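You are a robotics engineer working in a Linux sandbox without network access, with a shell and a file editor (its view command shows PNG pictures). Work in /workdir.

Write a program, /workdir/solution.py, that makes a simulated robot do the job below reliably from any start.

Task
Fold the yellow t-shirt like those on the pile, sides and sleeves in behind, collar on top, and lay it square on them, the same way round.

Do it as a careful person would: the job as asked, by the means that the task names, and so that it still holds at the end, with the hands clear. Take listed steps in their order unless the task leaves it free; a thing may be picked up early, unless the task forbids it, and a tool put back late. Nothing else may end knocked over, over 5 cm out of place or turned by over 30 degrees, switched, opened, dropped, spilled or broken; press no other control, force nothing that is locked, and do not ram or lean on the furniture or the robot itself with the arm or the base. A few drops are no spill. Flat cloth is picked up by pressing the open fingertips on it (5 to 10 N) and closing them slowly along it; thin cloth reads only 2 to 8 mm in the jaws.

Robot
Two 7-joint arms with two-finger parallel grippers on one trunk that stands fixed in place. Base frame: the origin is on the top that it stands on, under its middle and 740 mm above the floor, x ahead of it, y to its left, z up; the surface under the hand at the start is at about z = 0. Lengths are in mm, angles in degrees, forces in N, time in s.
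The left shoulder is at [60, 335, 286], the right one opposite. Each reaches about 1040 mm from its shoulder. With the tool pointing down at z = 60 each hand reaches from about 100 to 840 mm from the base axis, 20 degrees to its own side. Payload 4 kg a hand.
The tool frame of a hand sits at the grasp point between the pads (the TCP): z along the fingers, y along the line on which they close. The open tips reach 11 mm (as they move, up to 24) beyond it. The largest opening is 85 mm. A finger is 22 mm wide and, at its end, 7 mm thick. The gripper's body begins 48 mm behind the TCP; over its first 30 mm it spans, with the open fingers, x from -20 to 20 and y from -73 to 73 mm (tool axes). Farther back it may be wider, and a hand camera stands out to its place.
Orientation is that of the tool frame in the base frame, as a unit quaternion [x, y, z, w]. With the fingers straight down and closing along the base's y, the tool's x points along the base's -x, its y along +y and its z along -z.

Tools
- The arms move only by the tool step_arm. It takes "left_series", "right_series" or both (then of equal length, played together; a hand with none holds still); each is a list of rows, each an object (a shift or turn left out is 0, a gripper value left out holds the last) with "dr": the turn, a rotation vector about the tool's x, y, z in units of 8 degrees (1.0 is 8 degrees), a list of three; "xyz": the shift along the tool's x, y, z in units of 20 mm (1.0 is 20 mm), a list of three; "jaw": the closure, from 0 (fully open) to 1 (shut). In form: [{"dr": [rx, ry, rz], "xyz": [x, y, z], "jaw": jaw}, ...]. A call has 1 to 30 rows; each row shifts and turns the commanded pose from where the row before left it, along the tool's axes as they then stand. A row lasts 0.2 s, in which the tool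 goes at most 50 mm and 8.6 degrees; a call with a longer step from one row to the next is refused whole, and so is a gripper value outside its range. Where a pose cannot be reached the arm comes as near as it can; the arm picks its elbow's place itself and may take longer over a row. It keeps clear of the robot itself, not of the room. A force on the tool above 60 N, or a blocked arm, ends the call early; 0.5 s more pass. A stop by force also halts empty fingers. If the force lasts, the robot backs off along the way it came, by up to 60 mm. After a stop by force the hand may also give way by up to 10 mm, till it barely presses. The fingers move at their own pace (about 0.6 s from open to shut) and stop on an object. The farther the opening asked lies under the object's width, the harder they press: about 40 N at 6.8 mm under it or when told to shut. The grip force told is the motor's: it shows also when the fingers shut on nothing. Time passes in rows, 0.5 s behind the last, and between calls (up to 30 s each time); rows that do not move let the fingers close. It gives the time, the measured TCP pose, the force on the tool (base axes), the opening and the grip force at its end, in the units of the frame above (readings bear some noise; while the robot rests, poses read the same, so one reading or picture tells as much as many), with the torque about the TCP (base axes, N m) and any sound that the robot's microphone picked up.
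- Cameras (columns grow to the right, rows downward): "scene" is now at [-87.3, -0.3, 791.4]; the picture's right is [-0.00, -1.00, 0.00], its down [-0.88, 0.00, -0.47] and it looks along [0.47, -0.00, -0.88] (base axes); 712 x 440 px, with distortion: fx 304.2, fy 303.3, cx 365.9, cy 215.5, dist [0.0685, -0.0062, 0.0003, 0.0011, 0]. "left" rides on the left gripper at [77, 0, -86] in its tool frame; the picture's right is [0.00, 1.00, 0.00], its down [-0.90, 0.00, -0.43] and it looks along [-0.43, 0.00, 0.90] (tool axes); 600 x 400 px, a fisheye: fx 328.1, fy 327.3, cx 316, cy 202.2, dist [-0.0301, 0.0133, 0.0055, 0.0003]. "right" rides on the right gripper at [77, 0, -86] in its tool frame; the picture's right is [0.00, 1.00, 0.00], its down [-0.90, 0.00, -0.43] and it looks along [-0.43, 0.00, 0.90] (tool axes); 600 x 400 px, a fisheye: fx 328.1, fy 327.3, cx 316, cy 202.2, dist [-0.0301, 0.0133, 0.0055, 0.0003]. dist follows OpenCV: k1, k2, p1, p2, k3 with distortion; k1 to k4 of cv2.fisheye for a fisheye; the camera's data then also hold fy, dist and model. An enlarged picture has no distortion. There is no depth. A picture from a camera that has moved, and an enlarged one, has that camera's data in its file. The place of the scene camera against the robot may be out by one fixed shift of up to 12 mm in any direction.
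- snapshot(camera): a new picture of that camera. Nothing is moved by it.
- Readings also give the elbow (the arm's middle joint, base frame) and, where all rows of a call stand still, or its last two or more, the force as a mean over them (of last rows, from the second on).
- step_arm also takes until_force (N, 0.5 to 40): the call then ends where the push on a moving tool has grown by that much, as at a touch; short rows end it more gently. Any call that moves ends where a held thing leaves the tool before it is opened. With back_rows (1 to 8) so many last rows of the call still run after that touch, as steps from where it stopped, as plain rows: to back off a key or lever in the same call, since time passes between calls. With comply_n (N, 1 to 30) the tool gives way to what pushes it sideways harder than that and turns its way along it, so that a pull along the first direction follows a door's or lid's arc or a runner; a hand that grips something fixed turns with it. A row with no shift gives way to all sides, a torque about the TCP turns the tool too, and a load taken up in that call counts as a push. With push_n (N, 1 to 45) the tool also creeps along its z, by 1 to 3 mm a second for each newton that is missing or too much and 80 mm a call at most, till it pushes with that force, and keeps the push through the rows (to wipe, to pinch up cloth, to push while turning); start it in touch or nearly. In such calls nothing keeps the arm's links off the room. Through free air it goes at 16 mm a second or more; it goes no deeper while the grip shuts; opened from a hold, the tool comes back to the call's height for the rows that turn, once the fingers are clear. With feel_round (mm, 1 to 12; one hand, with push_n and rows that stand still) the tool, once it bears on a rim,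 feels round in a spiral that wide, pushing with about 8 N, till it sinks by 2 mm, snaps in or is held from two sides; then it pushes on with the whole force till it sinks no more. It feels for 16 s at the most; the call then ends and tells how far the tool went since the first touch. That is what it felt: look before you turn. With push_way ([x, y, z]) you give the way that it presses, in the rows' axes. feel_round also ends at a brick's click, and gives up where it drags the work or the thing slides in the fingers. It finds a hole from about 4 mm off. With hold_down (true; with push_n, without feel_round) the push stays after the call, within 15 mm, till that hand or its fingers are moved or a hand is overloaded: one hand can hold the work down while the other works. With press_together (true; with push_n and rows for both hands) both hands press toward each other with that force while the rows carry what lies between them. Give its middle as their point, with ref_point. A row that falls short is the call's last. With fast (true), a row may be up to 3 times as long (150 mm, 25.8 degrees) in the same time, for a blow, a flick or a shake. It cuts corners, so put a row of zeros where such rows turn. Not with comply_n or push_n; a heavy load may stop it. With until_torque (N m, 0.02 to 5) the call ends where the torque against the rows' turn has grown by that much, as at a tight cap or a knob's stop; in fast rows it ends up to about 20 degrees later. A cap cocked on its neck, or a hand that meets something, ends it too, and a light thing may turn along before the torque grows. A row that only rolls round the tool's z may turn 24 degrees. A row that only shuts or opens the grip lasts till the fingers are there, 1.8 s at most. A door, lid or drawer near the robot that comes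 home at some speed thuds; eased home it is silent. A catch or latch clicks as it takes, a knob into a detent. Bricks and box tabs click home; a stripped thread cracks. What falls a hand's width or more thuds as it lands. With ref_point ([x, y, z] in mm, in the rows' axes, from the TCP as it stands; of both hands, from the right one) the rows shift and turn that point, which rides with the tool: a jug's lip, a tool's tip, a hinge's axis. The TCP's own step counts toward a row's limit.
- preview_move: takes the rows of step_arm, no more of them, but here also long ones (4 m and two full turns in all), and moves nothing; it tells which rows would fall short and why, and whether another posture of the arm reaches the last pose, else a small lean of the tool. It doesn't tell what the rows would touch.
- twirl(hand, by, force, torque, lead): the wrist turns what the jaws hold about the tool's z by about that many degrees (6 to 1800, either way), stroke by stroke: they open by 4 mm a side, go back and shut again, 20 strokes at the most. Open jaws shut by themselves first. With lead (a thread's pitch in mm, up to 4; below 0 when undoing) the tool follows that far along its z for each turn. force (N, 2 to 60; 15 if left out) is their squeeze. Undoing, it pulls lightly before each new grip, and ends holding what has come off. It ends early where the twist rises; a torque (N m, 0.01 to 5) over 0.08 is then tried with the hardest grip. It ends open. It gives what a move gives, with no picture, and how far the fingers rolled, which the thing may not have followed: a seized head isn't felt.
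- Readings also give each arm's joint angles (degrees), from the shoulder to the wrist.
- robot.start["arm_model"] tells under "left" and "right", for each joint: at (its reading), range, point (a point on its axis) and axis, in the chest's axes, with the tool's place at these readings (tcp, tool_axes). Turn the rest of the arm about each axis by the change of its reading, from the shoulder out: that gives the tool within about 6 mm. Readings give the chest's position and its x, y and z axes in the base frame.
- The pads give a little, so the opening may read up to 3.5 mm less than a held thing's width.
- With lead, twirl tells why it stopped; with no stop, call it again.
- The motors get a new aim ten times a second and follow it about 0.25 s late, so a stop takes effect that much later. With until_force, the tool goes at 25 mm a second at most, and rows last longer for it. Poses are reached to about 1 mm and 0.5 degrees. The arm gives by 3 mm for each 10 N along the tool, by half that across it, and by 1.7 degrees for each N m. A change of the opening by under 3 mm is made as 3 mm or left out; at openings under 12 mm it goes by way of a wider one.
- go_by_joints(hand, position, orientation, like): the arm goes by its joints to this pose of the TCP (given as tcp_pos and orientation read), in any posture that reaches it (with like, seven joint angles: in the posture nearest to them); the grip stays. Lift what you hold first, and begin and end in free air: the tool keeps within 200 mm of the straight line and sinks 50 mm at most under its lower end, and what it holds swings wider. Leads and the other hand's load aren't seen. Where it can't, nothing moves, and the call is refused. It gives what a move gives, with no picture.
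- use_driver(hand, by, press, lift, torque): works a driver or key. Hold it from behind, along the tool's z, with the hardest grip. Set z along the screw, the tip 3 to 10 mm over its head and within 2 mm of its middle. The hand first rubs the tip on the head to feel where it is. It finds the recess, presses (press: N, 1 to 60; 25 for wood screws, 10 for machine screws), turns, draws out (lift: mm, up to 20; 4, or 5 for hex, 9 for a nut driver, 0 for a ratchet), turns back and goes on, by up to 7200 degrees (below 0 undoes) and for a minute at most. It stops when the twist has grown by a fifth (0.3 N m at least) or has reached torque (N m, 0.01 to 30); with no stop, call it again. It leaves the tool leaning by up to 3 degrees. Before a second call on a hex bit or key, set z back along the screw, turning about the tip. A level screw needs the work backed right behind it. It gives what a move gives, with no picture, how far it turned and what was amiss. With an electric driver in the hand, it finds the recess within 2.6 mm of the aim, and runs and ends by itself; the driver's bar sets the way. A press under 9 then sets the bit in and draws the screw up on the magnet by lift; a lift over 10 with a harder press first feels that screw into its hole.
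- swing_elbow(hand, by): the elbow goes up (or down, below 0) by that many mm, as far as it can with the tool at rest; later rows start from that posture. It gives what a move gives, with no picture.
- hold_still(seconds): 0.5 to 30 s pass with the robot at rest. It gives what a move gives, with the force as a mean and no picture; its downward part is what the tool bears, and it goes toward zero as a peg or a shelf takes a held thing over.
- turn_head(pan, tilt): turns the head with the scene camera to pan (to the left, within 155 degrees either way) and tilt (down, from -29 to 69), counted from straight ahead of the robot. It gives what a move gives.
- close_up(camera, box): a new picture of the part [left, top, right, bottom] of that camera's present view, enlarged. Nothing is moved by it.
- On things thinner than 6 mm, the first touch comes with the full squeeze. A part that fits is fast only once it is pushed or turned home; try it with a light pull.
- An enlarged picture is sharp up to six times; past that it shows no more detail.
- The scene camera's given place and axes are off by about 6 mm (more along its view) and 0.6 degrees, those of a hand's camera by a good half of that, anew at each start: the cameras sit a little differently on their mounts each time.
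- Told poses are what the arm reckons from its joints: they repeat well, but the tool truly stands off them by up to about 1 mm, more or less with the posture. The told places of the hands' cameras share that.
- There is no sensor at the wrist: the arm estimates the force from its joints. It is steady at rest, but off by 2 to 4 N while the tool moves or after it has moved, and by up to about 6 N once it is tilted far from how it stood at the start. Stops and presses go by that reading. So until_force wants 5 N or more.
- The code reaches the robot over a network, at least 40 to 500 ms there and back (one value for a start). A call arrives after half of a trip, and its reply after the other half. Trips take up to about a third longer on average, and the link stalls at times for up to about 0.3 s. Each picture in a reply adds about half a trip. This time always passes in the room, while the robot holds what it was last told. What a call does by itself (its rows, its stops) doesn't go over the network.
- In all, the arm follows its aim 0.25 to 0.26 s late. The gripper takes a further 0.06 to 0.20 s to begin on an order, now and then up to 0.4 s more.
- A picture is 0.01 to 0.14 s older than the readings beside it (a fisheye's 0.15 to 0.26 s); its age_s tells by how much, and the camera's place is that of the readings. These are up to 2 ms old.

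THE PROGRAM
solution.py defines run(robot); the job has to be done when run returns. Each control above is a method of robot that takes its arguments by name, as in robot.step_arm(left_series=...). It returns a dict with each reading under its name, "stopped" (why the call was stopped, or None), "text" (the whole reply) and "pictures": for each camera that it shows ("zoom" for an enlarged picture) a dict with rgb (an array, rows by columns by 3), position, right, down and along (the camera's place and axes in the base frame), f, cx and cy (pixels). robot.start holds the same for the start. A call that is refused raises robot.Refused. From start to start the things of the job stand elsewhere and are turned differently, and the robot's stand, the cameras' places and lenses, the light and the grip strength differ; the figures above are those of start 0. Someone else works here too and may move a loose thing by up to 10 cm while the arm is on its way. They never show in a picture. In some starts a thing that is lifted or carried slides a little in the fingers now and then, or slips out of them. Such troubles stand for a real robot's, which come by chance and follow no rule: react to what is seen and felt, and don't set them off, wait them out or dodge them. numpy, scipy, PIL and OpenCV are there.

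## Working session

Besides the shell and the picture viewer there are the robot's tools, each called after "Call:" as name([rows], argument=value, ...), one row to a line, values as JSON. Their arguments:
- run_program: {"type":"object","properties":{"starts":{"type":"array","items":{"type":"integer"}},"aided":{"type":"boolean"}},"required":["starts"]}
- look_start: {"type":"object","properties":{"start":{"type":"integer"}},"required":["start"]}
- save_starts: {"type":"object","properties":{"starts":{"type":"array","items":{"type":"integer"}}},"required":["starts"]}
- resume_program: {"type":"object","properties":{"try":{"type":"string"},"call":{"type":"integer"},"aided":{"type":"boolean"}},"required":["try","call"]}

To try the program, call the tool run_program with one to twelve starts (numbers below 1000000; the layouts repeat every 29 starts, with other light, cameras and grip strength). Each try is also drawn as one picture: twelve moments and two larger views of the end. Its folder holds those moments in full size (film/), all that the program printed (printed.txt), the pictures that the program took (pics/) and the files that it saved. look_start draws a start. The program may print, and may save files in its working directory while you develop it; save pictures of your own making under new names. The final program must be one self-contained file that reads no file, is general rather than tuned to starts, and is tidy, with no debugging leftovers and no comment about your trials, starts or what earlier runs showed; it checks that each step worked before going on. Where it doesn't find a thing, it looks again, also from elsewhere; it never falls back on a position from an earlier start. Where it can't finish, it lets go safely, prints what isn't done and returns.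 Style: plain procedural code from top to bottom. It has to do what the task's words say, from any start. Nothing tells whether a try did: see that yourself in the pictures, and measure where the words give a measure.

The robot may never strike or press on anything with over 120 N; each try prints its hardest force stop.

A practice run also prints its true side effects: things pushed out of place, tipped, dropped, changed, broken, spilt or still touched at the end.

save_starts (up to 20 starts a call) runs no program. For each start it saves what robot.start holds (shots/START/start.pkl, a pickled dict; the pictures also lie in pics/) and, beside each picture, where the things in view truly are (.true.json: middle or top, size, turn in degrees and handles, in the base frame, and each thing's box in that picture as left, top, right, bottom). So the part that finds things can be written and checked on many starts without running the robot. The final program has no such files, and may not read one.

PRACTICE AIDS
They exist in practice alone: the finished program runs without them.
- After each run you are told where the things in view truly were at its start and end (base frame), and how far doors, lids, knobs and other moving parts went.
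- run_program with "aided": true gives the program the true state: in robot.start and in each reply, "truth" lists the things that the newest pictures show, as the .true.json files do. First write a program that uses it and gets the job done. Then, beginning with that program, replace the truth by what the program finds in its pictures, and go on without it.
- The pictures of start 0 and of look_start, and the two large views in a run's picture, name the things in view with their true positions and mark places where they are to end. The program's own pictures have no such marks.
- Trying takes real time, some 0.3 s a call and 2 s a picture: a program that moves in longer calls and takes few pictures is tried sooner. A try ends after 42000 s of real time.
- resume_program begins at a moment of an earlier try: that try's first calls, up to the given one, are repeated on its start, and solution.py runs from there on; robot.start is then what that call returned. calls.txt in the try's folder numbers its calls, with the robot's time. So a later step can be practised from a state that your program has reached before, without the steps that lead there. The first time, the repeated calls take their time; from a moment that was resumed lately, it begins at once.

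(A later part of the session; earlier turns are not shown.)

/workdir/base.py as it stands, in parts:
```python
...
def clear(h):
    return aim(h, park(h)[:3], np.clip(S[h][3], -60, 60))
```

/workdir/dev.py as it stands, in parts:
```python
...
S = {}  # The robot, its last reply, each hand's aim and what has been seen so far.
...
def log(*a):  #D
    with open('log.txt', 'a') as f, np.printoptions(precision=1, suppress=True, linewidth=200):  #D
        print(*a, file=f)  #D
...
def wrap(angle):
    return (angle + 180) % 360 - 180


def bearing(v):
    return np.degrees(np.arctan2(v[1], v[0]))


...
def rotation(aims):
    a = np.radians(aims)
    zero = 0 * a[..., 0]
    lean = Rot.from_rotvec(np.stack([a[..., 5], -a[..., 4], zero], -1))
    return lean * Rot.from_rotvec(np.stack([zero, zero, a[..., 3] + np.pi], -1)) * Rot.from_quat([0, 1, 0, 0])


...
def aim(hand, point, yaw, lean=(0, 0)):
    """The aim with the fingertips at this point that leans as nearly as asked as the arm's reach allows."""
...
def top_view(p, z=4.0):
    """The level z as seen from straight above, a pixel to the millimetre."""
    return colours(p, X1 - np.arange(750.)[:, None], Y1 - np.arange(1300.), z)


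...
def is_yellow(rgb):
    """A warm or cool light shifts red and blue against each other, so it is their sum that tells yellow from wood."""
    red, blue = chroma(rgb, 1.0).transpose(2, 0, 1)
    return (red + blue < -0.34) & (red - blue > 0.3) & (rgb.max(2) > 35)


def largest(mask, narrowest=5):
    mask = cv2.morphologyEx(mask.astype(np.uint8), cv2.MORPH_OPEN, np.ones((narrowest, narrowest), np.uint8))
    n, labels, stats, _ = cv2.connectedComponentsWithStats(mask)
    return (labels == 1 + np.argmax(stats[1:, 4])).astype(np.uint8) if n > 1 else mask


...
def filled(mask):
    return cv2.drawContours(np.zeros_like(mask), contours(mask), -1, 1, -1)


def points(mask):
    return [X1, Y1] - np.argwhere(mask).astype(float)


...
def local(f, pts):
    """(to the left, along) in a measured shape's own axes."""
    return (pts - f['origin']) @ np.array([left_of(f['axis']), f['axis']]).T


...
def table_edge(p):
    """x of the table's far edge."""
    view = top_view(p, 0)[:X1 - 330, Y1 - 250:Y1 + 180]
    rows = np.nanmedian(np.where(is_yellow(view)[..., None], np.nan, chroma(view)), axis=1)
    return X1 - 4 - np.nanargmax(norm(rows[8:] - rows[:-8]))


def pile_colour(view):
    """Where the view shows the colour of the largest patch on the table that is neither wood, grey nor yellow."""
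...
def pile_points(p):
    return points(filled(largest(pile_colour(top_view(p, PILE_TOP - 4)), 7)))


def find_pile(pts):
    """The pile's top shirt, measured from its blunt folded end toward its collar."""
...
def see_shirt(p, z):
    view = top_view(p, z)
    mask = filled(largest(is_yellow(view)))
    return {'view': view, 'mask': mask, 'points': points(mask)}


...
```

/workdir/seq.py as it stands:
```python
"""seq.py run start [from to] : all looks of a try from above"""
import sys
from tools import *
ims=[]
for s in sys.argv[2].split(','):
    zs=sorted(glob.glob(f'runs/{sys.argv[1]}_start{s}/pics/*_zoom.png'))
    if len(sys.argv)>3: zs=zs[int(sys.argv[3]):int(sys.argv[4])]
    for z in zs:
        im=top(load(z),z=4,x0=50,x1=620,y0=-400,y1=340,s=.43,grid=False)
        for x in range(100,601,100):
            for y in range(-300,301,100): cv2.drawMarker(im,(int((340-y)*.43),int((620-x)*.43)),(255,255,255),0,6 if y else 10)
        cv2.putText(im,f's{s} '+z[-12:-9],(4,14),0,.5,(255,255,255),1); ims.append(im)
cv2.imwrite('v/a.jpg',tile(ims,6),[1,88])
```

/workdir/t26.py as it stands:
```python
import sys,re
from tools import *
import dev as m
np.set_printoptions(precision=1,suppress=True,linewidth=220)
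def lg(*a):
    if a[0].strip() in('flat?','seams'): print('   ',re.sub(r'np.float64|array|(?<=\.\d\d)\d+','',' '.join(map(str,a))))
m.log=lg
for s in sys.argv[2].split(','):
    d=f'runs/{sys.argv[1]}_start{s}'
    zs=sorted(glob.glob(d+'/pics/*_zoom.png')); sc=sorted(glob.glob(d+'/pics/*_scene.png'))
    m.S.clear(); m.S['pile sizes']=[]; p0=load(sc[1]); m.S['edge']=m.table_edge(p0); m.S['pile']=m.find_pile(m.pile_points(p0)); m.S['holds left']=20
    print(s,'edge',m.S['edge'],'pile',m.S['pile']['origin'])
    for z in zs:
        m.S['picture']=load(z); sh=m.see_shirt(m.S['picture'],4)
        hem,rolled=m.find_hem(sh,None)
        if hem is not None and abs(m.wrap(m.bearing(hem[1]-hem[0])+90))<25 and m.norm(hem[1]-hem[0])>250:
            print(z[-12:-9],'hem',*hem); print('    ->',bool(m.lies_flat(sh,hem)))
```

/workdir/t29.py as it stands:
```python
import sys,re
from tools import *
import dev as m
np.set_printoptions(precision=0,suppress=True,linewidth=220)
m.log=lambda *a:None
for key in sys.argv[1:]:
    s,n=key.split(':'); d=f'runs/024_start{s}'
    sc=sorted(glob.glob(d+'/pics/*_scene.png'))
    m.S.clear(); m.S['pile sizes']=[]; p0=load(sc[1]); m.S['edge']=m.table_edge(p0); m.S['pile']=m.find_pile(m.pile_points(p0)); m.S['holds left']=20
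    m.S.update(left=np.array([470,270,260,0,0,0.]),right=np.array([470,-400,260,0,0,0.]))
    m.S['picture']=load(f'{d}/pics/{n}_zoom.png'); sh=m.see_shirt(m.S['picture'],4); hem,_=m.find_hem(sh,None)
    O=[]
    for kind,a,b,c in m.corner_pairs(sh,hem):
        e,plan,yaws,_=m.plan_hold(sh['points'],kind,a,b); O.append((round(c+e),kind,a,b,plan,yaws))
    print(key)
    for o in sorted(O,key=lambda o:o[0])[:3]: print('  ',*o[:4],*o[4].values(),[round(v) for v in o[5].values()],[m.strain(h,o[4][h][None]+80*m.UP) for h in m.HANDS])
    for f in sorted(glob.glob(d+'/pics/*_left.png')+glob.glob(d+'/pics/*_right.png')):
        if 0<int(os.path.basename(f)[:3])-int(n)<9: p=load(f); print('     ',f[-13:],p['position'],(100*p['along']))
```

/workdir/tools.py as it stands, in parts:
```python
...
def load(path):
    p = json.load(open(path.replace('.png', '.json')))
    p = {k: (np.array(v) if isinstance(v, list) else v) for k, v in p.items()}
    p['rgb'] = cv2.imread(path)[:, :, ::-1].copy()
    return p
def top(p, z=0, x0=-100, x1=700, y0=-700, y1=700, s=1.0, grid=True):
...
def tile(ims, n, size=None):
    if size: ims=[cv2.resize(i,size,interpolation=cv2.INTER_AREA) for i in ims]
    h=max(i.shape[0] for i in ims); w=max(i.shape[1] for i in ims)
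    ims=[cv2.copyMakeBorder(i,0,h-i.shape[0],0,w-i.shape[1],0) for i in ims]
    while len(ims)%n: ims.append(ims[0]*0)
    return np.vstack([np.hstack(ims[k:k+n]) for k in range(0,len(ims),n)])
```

View /workdir/v/a.jpg

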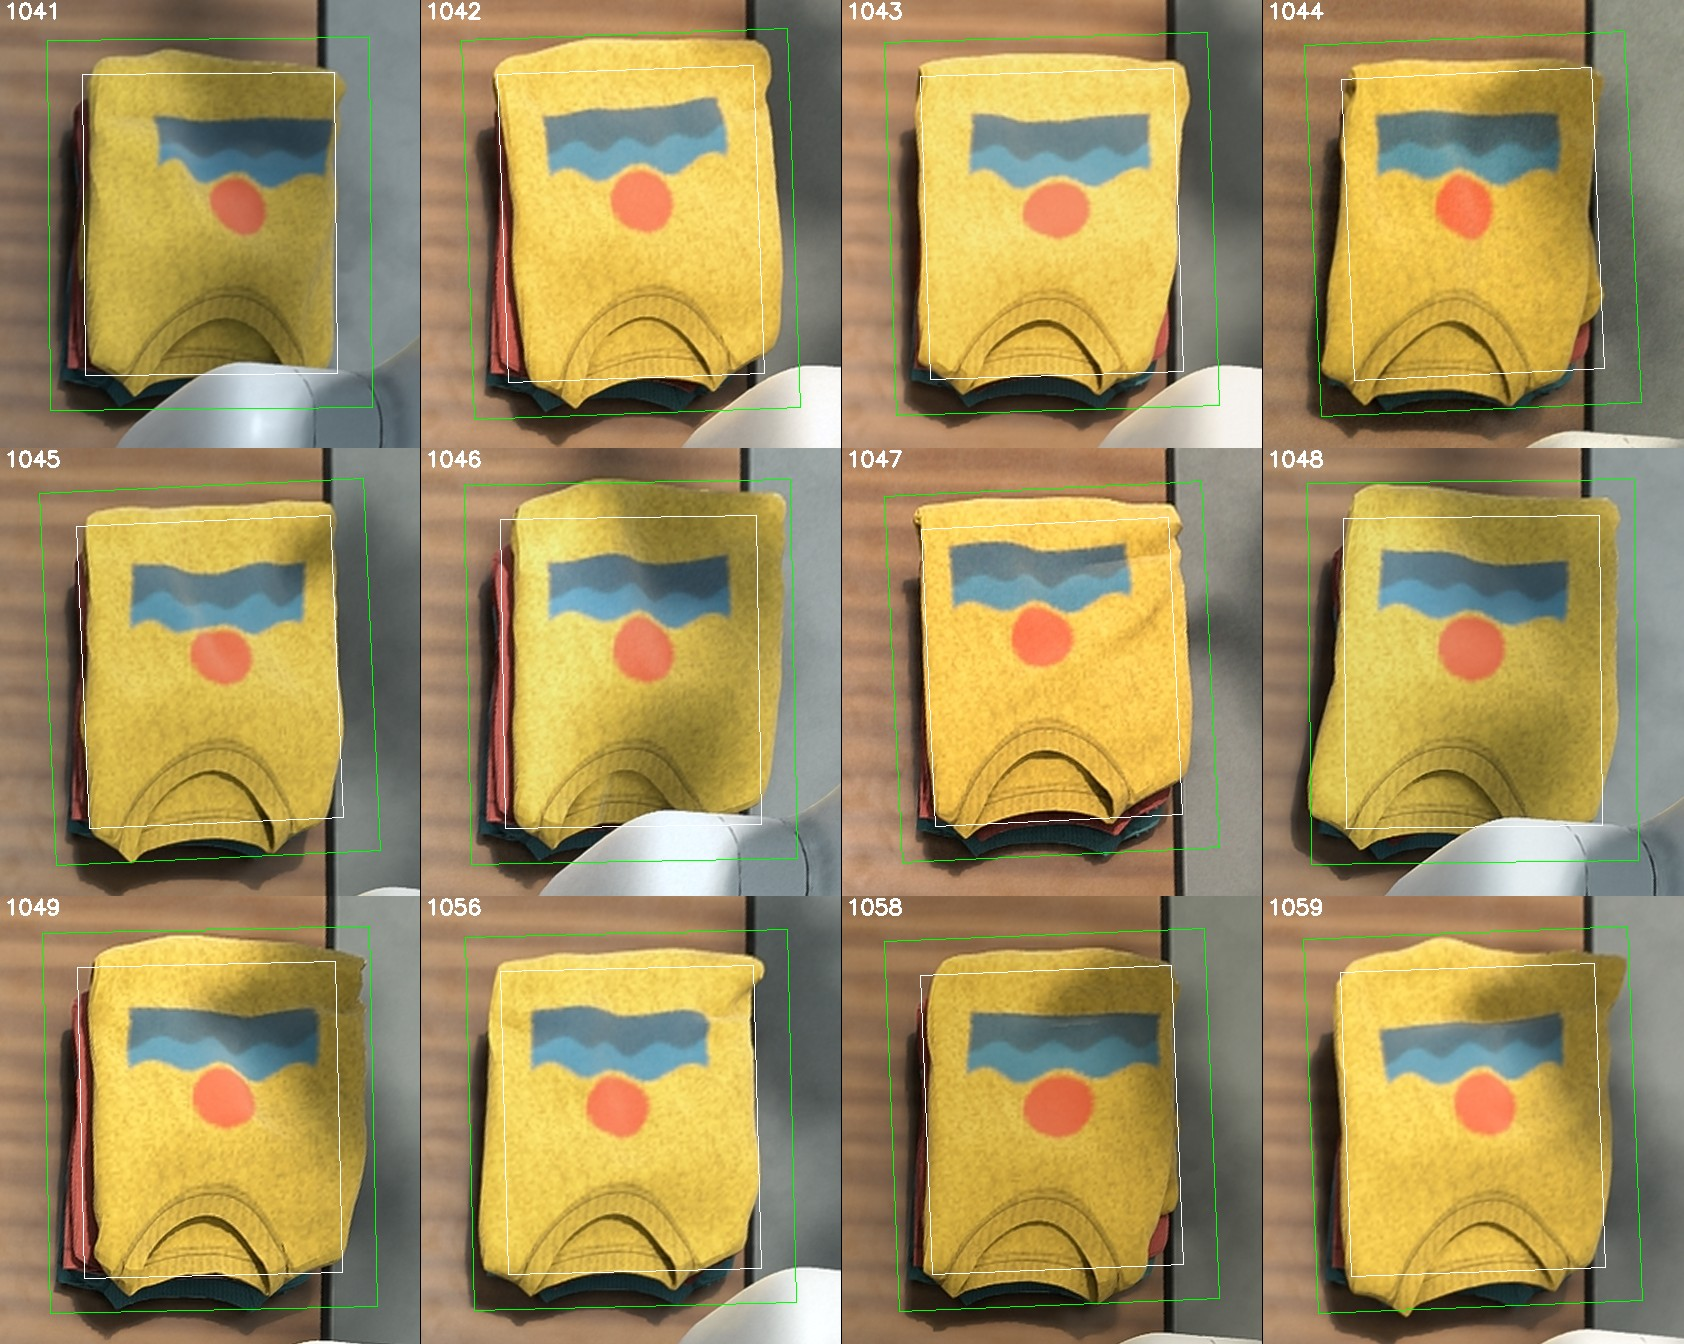

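```bash
cd /workdir; cat > fin3.py <<'E'
"""Yellow against red, both measured alike: edges toward the camera at their foot, edges away from it near their top."""
from tools import *
import dev as m
m.log=lambda *a:None
for s in (1041,1042,1043,1044,1045,1046,1047,1048,1049,1056,1058,1059):
    d=f'runs/025_start{s}'
    zs=sorted(glob.glob(d+'/pics/*_zoom.png')); sc=sorted(glob.glob(d+'/pics/*_scene.png'))
    m.S.clear(); m.S['pile sizes']=[]; p0=load(sc[1]); m.S['edge']=m.table_edge(p0); pile=m.S['pile']=m.find_pile(m.pile_points(p0))
    p=load(zs[-1]); p['position']=p0['position']
    red=lambda z:m.local(pile,m.points(m.filled(m.largest(m.pile_colour(m.top_view(p0,z)),3))))
    yel=lambda z:m.local(pile,m.see_shirt(p,z)['points'])
    def box(lo,hi): return np.array([lo[:,0].min(),hi[:,0].max(),hi[:,1].min(),lo[:,1].max()])
    r,y=box(red(25),red(37)),box(yel(46),yel(64))
    print(s,'red',np.diff(r)[::2].round(),'yellow',np.diff(y)[::2].round(),'beyond: table side, outer side, bend, collar',((y-r)*[-1,1,-1,1]).round())
E
python fin3.py; python seq.py 025 1041; grep -n "" runs/025_start1041/calls.txt | sed -n 95,100p
```

```text
1041 red [183. 215.] yellow [179. 237.] beyond: table side, outer side, bend, collar [-1. -3. 10. 12.]
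1042 red [189. 219.] yellow [193. 252.] beyond: table side, outer side, bend, collar [-3.  7. 15. 18.]
1043 red [186. 215.] yellow [190. 235.] beyond: table side, outer side, bend, collar [ 2.  2.  8. 12.]
1044 red [186. 214.] yellow [202. 240.] beyond: table side, outer side, bend, collar [18. -2.  4. 22.]
1045 red [188. 214.] yellow [179. 244.] beyond: table side, outer side, bend, collar [-3. -6.  5. 24.]
1046 red [185. 220.] yellow [186. 253.] beyond: table side, outer side, bend, collar [-11.  11.  21.  12.]
1047 red [186. 213.] yellow [183. 230.] beyond: table side, outer side, bend, collar [-1. -1. 12.  5.]
1048 red [185. 222.] yellow [213. 250.] beyond: table side, outer side, bend, collar [24.  4. 17. 12.]
1049 red [190. 219.] yellow [186. 248.] beyond: table side, outer side, bend, collar [-13.   9.  14.  14.]
1056 red [185. 215.] yellow [200. 235.] beyond: table side, outer side, bend, collar [17. -1.  6. 13.]
1058 red [184. 213.] yellow [182. 244.] beyond: table side, outer side, bend, collar [ 2. -4.  8. 23.]
1059 red [187. 216.] yellow [200. 258.] beyond: table side, outer side, bend, collar [ 1. 12. 15. 28.]
95:95 194.4 s snapshot
96:96 194.7 s close_up
97:97 199.1 s step_arm
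98:98 199.1 s snapshot
99:99 199.5 s snapshot
100:100 199.6 s snapshot
```

View /workdir/v/a.jpg

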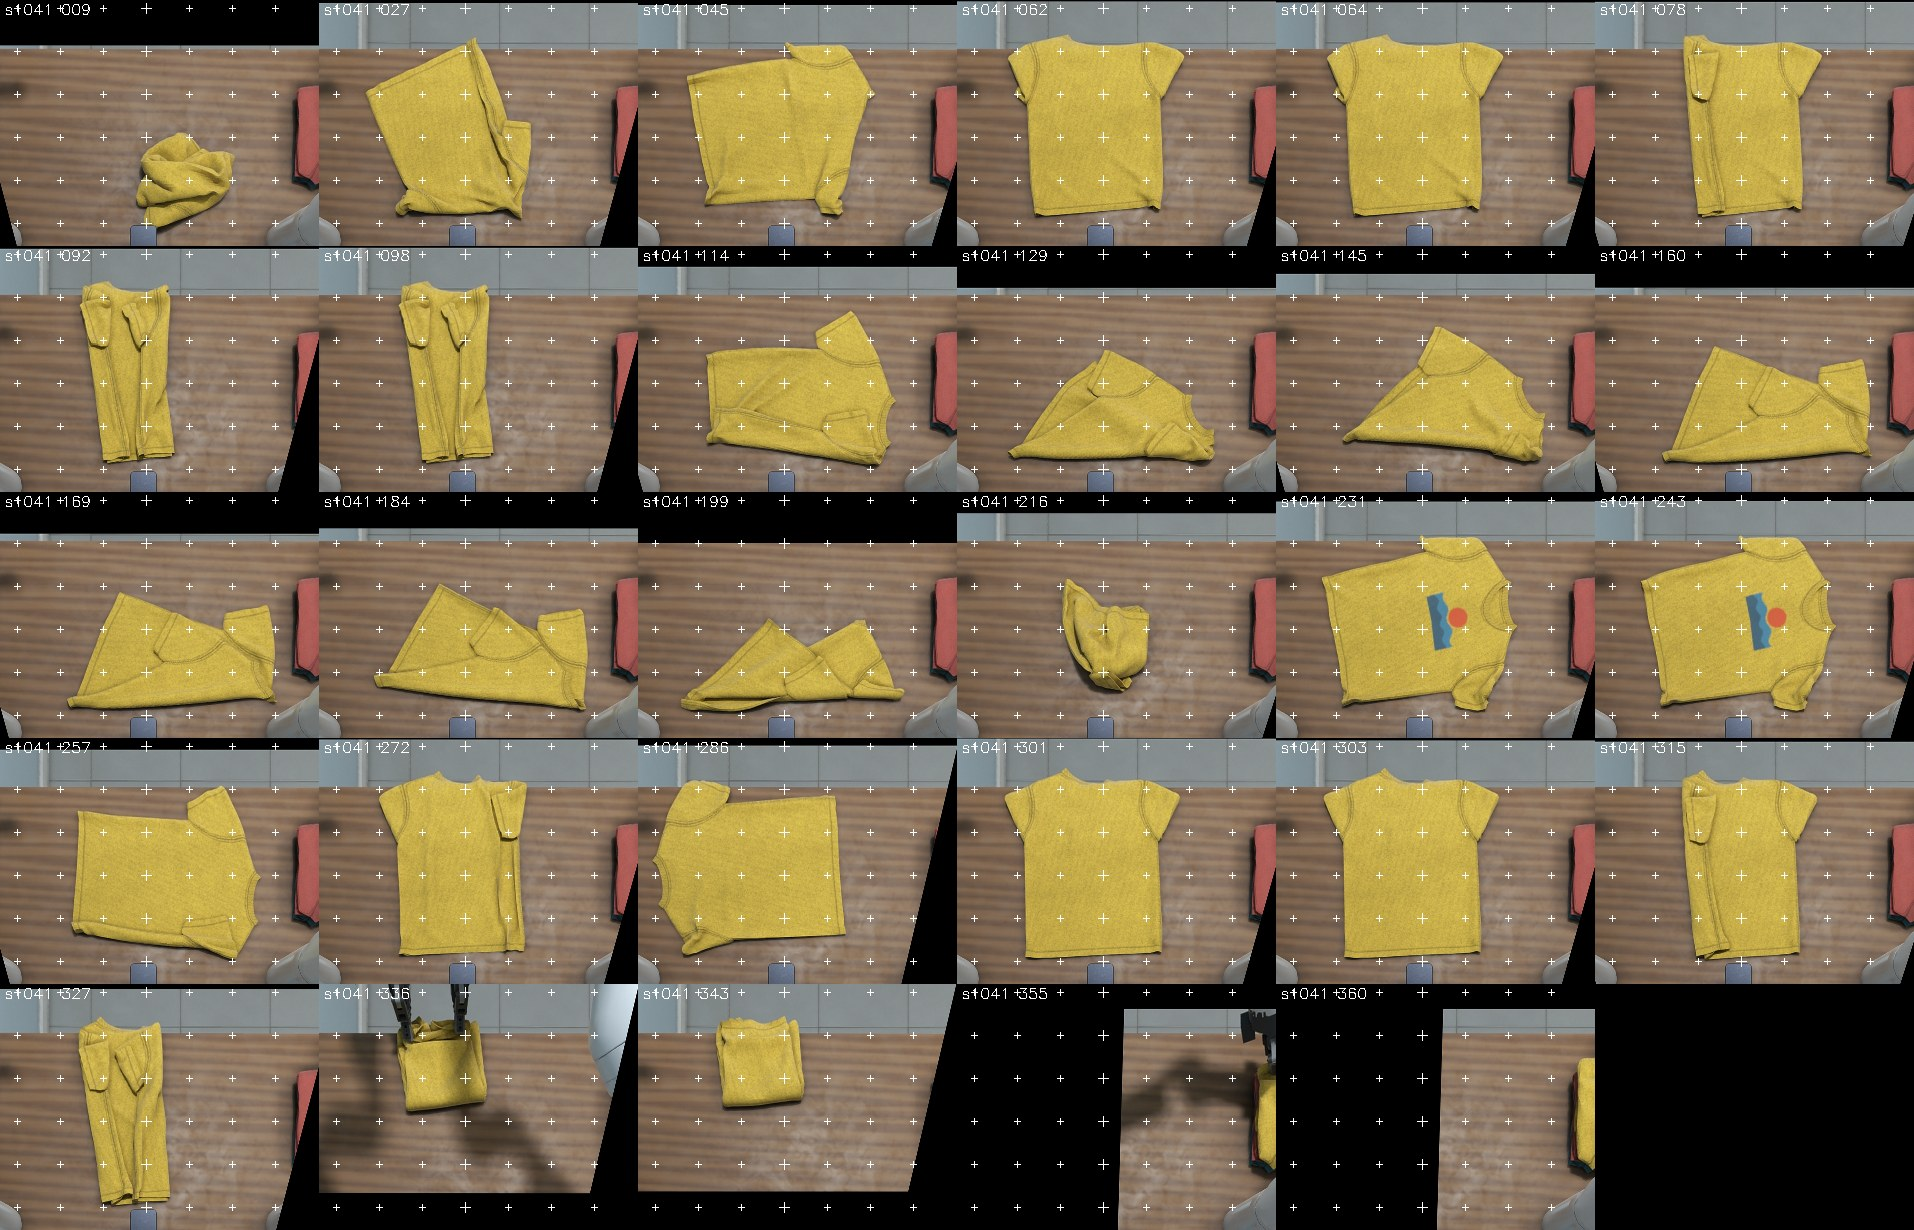

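View /workdir/runs/025_start1048/film.png

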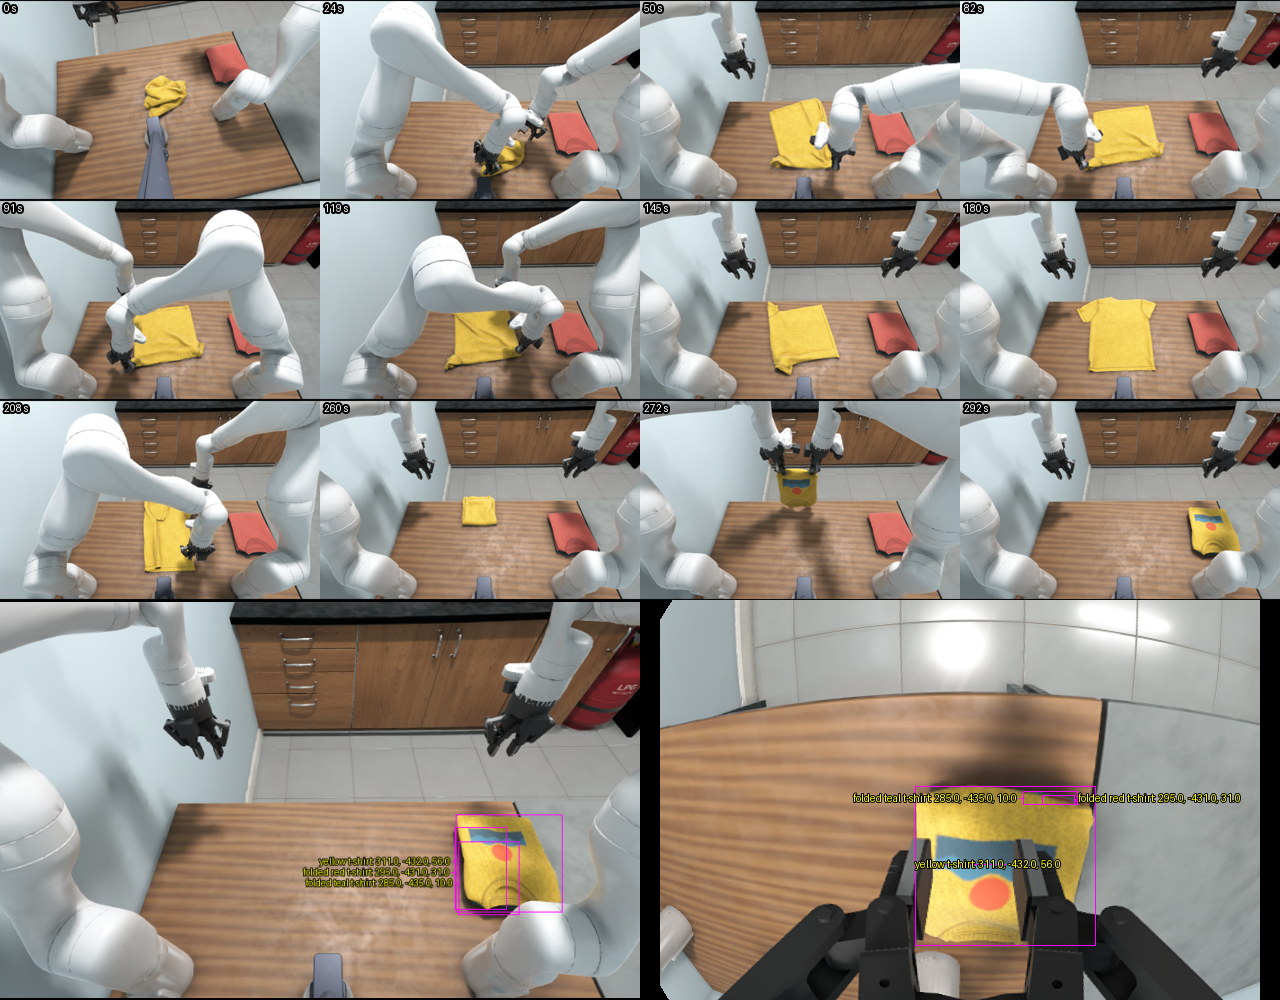

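```bash
cd /workdir; cat > fin4.py <<'E'
"""End views from the parked right hand (in film.png), rectified; true pile box in white, 25 mm margin in green."""
from tools import *
import dev as m
m.log=lambda *a:None
T={1041:(295,-431,190,-432),1042:(295,-331,192,-344),1043:(295,-331,191,-323),1044:(345,-381,232,-362),1045:(345,-331,231,-329),1046:(295,-431,195,-423),1047:(345,-281,249,-272),1048:(295,-431,188,-413),1049:(345,-381,241,-381),1056:(295,-331,191,-317),1058:(345,-381,234,-369),1059:(345,-381,232,-390)}
ims=[]
for s,(px,py,cx,cy) in T.items():
    d=f'runs/025_start{s}'
    film=cv2.imread(d+'/film.png')
    fs=sorted(glob.glob(d+'/pics/*_right.png')); q=load(fs[0])   # lens data; pose from the park aim
    a=m.aim('right',[470,-400,236],0); R=m.rotation(a)
    st=load(fs[0])
    q.update(position=a[:3]+R.apply([77,0,-86]),right=R.apply([0,1,0]),down=R.apply([-.903,0,-.43]),along=R.apply([-.43,0,.903]))
    q['rgb']=np.ascontiguousarray(film[600:1000,660:1260,::-1])
    k=1.4
    im=top(q,z=55,x0=px-160,x1=px+160,y0=py-150,y1=py+150,s=k,grid=False)
    for g,col in ((0,(255,255,255)),(25,(0,255,0))):
        cv2.rectangle(im,(int((150-94.5-g)*k),int((160-114.5-g)*k)),(int((150+94.5+g)*k),int((160+114.5+g)*k)),col,1)
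    cv2.putText(im,str(s),(4,18),0,.7,(255,255,255),2); ims.append(im)
    pts=m.points(m.largest(m.is_yellow(m.top_view(q,55))&(np.arange(750)[:,None]<m.X1-px-60),5))
    # collar tips against the back of the collar, whose true place is told
    p=load(sorted(glob.glob(d+'/pics/*_zoom.png'))[-1]); y=m.see_shirt(p,44)['points']
    band=y[(abs(y[:,1]-cy)<12)]; tip=band[:,0].min()-y[:,0].min()
    print(s,film.shape,'bend x',pts[:,0].max(),'beyond',pts[:,0].max()-px-114.5,'| collar back seen',band[:,0].min(),'true',cx,'tips nearer by',tip,'beyond',px-114.5-(cx-tip),'| length',pts[:,0].max()-(cx-tip),'vs 229')
cv2.imwrite('v/a.jpg',tile(ims,4),[1,90])
E
python fin4.py; cat runs/025_start1059/pics/$(ls runs/025_start1059/pics | grep right.json | head -1)
```

```text
1041 (1000, 1280, 3) bend x 398.0 beyond -11.5 | collar back seen 192.0 true 190 tips nearer by 15.0 beyond 5.5 | length 223.0 vs 229
1042 (1000, 1280, 3) bend x 418.0 beyond 8.5 | collar back seen 205.0 true 192 tips nearer by 18.0 beyond 6.5 | length 244.0 vs 229
1043 (1000, 1280, 3) bend x 413.0 beyond 3.5 | collar back seen 189.0 true 191 tips nearer by 11.0 beyond 0.5 | length 233.0 vs 229
1044 (1000, 1280, 3) bend x 459.0 beyond -0.5 | collar back seen 242.0 true 232 tips nearer by 10.0 beyond 8.5 | length 237.0 vs 229
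1045 (1000, 1280, 3) bend x 466.0 beyond 6.5 | collar back seen 221.0 true 231 tips nearer by 15.0 beyond 14.5 | length 250.0 vs 229
1046 (1000, 1280, 3) bend x 413.0 beyond 3.5 | collar back seen 217.0 true 195 tips nearer by 15.0 beyond 0.5 | length 233.0 vs 229
1047 (1000, 1280, 3) bend x 472.0 beyond 12.5 | collar back seen 228.0 true 249 tips nearer by 19.0 beyond 0.5 | length 242.0 vs 229
1048 (1000, 1280, 3) bend x 423.0 beyond 13.5 | collar back seen 202.0 true 188 tips nearer by 12.0 beyond 4.5 | length 247.0 vs 229
1049 (1000, 1280, 3) bend x 469.0 beyond 9.5 | collar back seen 231.0 true 241 tips nearer by 9.0 beyond -1.5 | length 237.0 vs 229
1056 (1000, 1280, 3) bend x 418.0 beyond 8.5 | collar back seen 185.0 true 191 tips nearer by 16.0 beyond 5.5 | length 243.0 vs 229
1058 (1000, 1280, 3) bend x 459.0 beyond -0.5 | collar back seen 224.0 true 234 tips nearer by 13.0 beyond 9.5 | length 238.0 vs 229
1059 (1000, 1280, 3) bend x 465.0 beyond 5.5 | collar back seen 226.0 true 232 tips nearer by 17.0 beyond 15.5 | length 250.0 vs 229
{"position": [403.1, -254.3, 363.5], "right": [0.0011, 1.0, -0.0004], "down": [0.9023, -0.0009, 0.4313], "along": [0.4313, -0.0008, -0.9023], "f": 328.1, "cx": 316.0, "cy": 202.2, "fy": 327.3, "dist": [-0.0301, 0.0133, 0.0055, 0.0003], "model": "fisheye", "age_s": 0.247}
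```

View /workdir/v/a.jpg

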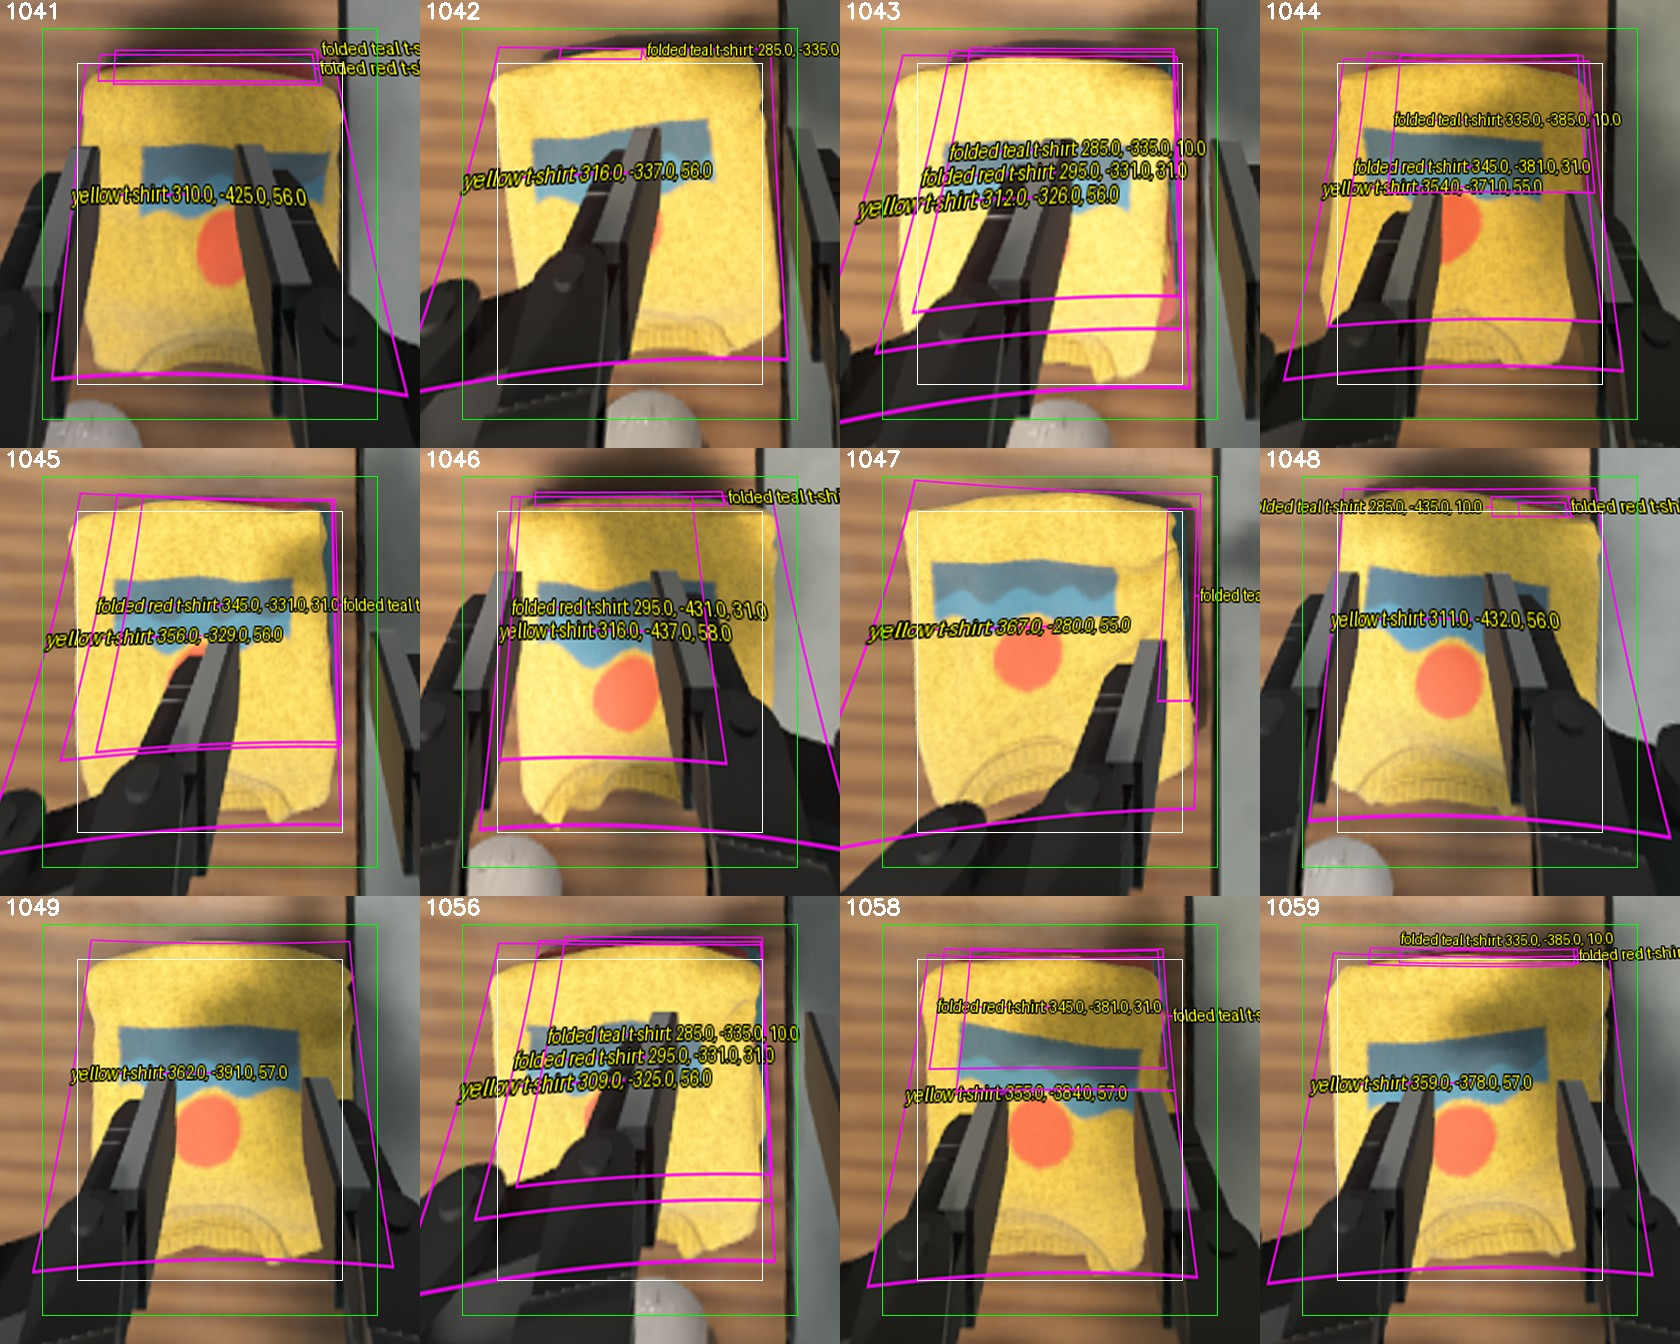

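```bash
cd /workdir; sed -n 135,162p runs/025_start1041/calls.txt; ls runs/025_start1041/pics | grep png | awk -F_ '$1>=143 && $1<=176' | paste -sd' '; sed -i 's/runs\/024_start{s}/runs\/025_start{s}/' t29.py; python t29.py 1041:098 1041:114 1041:129 1041:145 1041:160 1041:169 1041:184 1041:199; grep -n -B14 -A3 "OFF 289" runs/020_start1005/log.txt | cut -c1-330
```

```text
135 280.9 s go_by_joints
136 280.9 s snapshot
137 281.3 s snapshot
138 281.5 s close_up
139 286.5 s step_arm
140 289.4 s step_arm
141 291.6 s step_arm
142 295.5 s go_by_joints
143 297.9 s go_by_joints
144 297.9 s snapshot
145 298.3 s snapshot
146 298.5 s close_up
147 302.5 s step_arm
148 302.6 s snapshot
149 302.9 s snapshot
150 303.0 s snapshot
151 305.1 s step_arm
152 312.9 s step_arm
153 316.4 s step_arm
154 321.6 s step_arm
155 324.0 s step_arm
156 326.7 s go_by_joints
157 330.4 s go_by_joints
158 330.4 s snapshot
159 330.8 s snapshot
160 330.9 s close_up
161 335.6 s step_arm
162 335.7 s snapshot
143_scene.png 144_scene.png 145_zoom.png 147_scene.png 148_left.png 149_right.png 158_scene.png 159_scene.png 160_zoom.png 167_scene.png 168_scene.png 169_zoom.png 171_scene.png 172_left.png 173_right.png
1041:098
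   310 hem on the left [138. -60.] [501. -53.] [148. -48.  25.  52.  -6.  -8.] [495. -38.  25. 114.  -0.   0.] [-90, 90] [array([0.]), array([0.])]
   534 hem on the right [503. 149.] [121.  94.] [ 497.  134.   25. -110.   -0.   -0.] [133.  85.  25. -38.  -8.   6.] [-90, 90] [array([0.]), array([0.])]
   661 ends [503. 149.] [134. -58.] [ 497.  134.   25. -110.   -0.   -0.] [145. -46.  25.  46.   0.   0.] [-90, 90] [array([0.]), array([0.])]
      /101_left.png [203.  17. 174.] [-36. -46. -81.]
      102_right.png [467.  26. 186.] [ 17. -40. -90.]
1041:114
   173 hem on the left [165. 178.] [ 117. -221.] [175. 166.  25. -51.  -9.  12.] [ 130. -212.   25.   35.  -25.  -17.] [-90, 90] [array([0.]), array([0.])]
   466 ends [365. 181.] [ 119. -224.] [ 356.  168.   25. -124.   -0.   -0.] [ 132. -214.   25.   38.  -20.  -16.] [-90, 90] [array([0.]), array([0.])]
   740 ends [365. 181.] [ 467. -157.] [ 356.  168.   25. -124.   -0.   -0.] [ 452. -152.   25.  164.   -0.    0.] [-90, 90] [array([0.]), array([0.])]
      /117_left.png [313.  98. 185.] [ 25.  36. -90.]
      118_right.png [ 221. -148.  139.] [-64. -52. -57.]
1041:129
   197 hem on the left [140. 219.] [ 121. -205.] [142. 203.  25. -81.  -4.  25.] [ 137. -205.   25.   -0.  -35.    0.] [-90, 90] [array([0.]), array([0.])]
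   520 ends [138. 220.] [ 194. -255.] [141. 204.  25. -77.  -5.  24.] [ 185. -242.   25.  106.    9.  -34.] [-90, 70] [array([0.]), array([0.])]
   776 ends [138. 220.] [377.  -3.] [141. 204.  25. -77.  -5.  24.] [362.  -8.  25.  18.  -0.  -0.] [-90, -90] [array([0.]), array([0.])]
      /132_left.png [161.  91. 149.] [-12.  76. -64.]
      133_right.png [ 256. -211.  129.] [-87.   1. -50.]
1041:145
   183 hem on the left [172. 184.] [ 122. -245.] [177. 169.  25. -70.  -5.  14.] [ 138. -242.   25.    8.  -35.   -5.] [-90, 90] [array([0.]), array([0.])]
   497 ends [170. 185.] [ 230. -284.] [176. 170.  25. -68.  -6.  14.] [ 222. -270.   25.  129.  -22.   27.] [-90, 100] [array([0.]), array([0.])]
   762 ends [170. 185.] [432. -31.] [176. 170.  25. -68.  -6.  14.] [417. -37.  25.  22.  -0.  -0.] [-90, -90] [array([0.]), array([0.])]
      /148_left.png [218.  73. 165.] [-28.  59. -76.]
      149_right.png [ 221. -268.  218.] [ -7.  14. -99.]
1041:160
   194 hem on the left [128. 181.] [ 134. -300.] [134. 166.  25. -70.  -7.  19.] [ 145. -288.   25.   48.  -24.  -26.] [-90, 90] [array([0.]), array([0.])]
   256 hem [385.  61.] [128. 181.] [ 366.   55.   25. -115.   -2.   -5.] [135. 163.  25.  55. -17. -25.] [0, 170] [array([0.]), array([0.])]
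   453 ends [127. 182.] [ 352. -282.] [133. 167.  25. -68.  -7.  19.] [ 340. -272.   25.  141.   -0.    0.] [-90, 90] [array([0.]), array([0.])]
1041:169
   194 hem on the left [128. 181.] [ 134. -300.] [134. 166.  25. -70.  -7.  19.] [ 145. -288.   25.   48.  -24.  -26.] [-90, 90] [array([0.]), array([0.])]
   256 hem [385.  61.] [128. 181.] [ 366.   55.   25. -115.   -2.   -5.] [135. 163.  25.  55. -17. -25.] [0, 170] [array([0.]), array([0.])]
   452 ends [127. 182.] [ 349. -283.] [133. 167.  25. -68.  -7.  19.] [ 337. -272.   25.  138.   -0.    0.] [-90, 90] [array([0.]), array([0.])]
      /172_left.png [167.  66. 165.] [-20.  62. -76.]
      173_right.png [ 249. -240.  131.] [-76. -42. -49.]
1041:184
   196 hem on the left [184. 211.] [ 116. -273.] [184. 195.  25. -90.  -0.  20.] [ 128. -262.   25.   40.  -27.  -22.] [-90, 90] [array([0.]), array([0.])]
   452 ends [185. 212.] [ 339. -273.] [184. 196.  25. -92.   1.  20.] [ 328. -261.   25.  133.   -0.    0.] [-90, 90] [array([0.]), array([0.])]
   761 ends [ 115. -274.] [ 339. -273.] [ 127. -264.   25.   41.  -11.  -10.] [ 328. -261.   25.  133.   -0.    0.] [-90, 90] [array([0.]), array([0.])]
      /187_left.png [214.  94. 166.] [-22.  61. -76.]
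      188_right.png [ 276. -214.  188.] [ 31. -30. -90.]
1041:199
   146 hem on the left [135. -10.] [ 321. -185.] [151. -11.  25.  -3.  -5.   0.] [ 307. -178.   25.  155.   -0.    0.] [-90, 90] [array([0.]), array([0.])]
   514 ends [132. 241.] [ 160. -276.] [134. 225.  25. -83.  -3.  30.] [ 159. -260.   25.   92.    1.  -35.] [-90, 90] [array([0.]), array([0.])]
   784 ends [132. 241.] [324.  39.] [134. 225.  25. -83.  -3.  30.] [308.  37.  25.   8.  -0.  -0.] [-90, -90] [array([0.]), array([0.])]
      /202_left.png [232. -23. 180.] [-50.   2. -86.]
      203_right.png [ 236. -153.  186.] [ 40. -19. -90.]
153-     left [470, 270, 260, 0, 0, 0] F [0.6, 0.8, -1.1] gap 49.6 elb [181, 304, 688] J [14, 17, 8, 95, -2, 68, -6]
154-     right [470, -401, 260, 0, 0, 0] F [0.1, 0.1, -0.3] gap 49.6 elb [184, -346, 688] J [-5, 17, 7, 95, -2, 68, 12]
155-  pile {'origin': array([ 407.9, -325.6]), 'axis': array([-1., -0.]), 'width': np.float64(181.1287923719284), 'length': np.float64(215.5272042854976)}
156-  edges [([147.0, 190.0], [141.0, -169.0], 0.0), ([350.0, 121.0], [152.0, 245.0], 6.3), ([296.0, -161.0], [429.0, 26.0], 0.5)]
157-  option ends [157. 249.] [ 213. -208.] 491 True True
158-  option ends [ 213. -208.] [157. 249.] 888 True True
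159-  option ends [157. 249.] [429.  31.] 787 False False
160-  option ends [429.  31.] [157. 249.] 796 False False
161-  option ends [ 213. -208.] [429.  31.] 852 False False
162-  option ends [429.  31.] [ 213. -208.] 774 False False
163-  option hem on the right [ 210.5 -208. ] [385.8  56.4] 458 False False
164-  option hem on the left [158.7 248.2] [ 134.3 -190.3] 185 True True
165-  option hem [385.8  56.4] [158.7 248.2] 108 False False
166-chosen hem {'left': array([ 366.1,   54.7,   25. , -130.2,   -0. ,   -0. ]), 'right': array([160.4, 228.5,  25. ,  42.3, -14.8, -13.5])} {'left': np.float64(0.0), 'right': np.float64(172.5)}
167:  OFF 289 130 stopped in row 1 (left hand): the arm was blocked (upper arm on something outside); the commanded pose is now the measured one t: 249.8 | left_tcp_pos: [470.0, 266.8, 268.9] | left_orientation: [1.0, -0.003, 0.014, -0.01] | left_wrist_force: [0.4, 0.5, 1.9] | left_wrist_torque: [-0.09, 0.21, -0.18] | left_finge
168-TROUBLE stopped in row 1 (left hand): the arm was blocked (upper arm on something outside); the commanded pose is now the measured one
169-[end] t=249.8 real=3942 stop=stopped in row 1 (left hand): the arm was blocked (upper arm
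170-     left [470, 267, 269, 0, 2, 1] F [0.4, 0.5, 1.9] gap 49.6 elb [244, 481, 633] J [-37, 35, -77, 94, 37, 79, -44]
```

```bash
cd /workdir; python seq.py 025 1059; python t26.py 025 1059 | grep -E "^[0-9]|seams|->" | cut -c1-150 | paste -sd' ' | sed 's/ \([0-9]\{3,4\} \(hem\|edge\)\)/\n\1/g' | tr -s ' '; cat > t32.py <<'E'
import glob,re,numpy as np
import dev as m
n=0
for f in sorted(glob.glob('runs/02[0-3]_start*/log.txt')):
    O=[]; seq=[]
    for l in open(f):
        k=re.match(r'  option (.*?) \[(.*?)\] \[(.*?)\] (\d+) (\w+) (\w+)',l)
        if k:
            a,b=(np.array(k[i].split(),float) for i in (2,3))
            O.append((k[1],int(k[4]),k[6]=='True',round(m.wrap(90-m.bearing(a-b))),a.round(),b.round()))
        if l.startswith('chosen') and O:
            n+=1
            pick=lambda lim,pen:min((o for o in O if abs(o[3])<lim),key=lambda o:o[1]+pen*o[2])
            old,new=pick(120,500),pick(110,700)
            if old is not new: print(f[5:-8],len(seq),'\n   old',*old,'\n   new',*new)
            seq.append(old[0]); O=[]
print(n,'decisions')
E
python t32.py
```

```text
1059 edge 558 pile [ 452.9 -382.9]
317 hem [153.9 126.5] [ 156.9 -143.1] seams -11 [ 3 -40] [5.1 3.4] -> False
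319 hem [153.9 126.5] [ 156.6 -143.2] seams -11 [ 3 -39] [5.1 3.4] -> False
020_start1001 2 
   old hem 174 False 114 [419. 147.] [159. 263.] 
   new ends 469 False -25 [157. 264.] [ 376. -198.]
020_start1003 1 
   old hem 59 False -110 [ 298. -177.] [548. -84.] 
   new hem on the right 291 False -25 [143. 151.] [ 298. -177.]
020_start1005 2 
   old hem 108 False 114 [452. 182.] [188. 299.] 
   new ends 470 False -27 [186. 300.] [ 419. -152.]
020_start1005 4 
   old hem on the left 185 True 3 [159. 248.] [ 134. -190.] 
   new ends 774 False 42 [429.  31.] [ 213. -208.]
022_start1015 7 
   old hem on the left 171 True 4 [188. 211.] [ 158. -203.] 
   new ends 768 False -42 [192. 212.] [404. -26.]
023_start1012 4 
   old hem on the right 541 False -118 [ 136. -125.] [304. -37.] 
   new ends 754 False -38 [150. 159.] [305. -39.]
023_start1018 1 
   old hem 217 False -115 [ 323. -123.] [564.  -9.] 
   new hem on the right 300 False -24 [170. 220.] [ 323. -123.]
023_start1020 17 
   old hem on the left 248 False -110 [156. -97.] [482.  22.] 
   new hem on the right 312 False 95 [452.  72.] [150. 101.]
194 decisions
```

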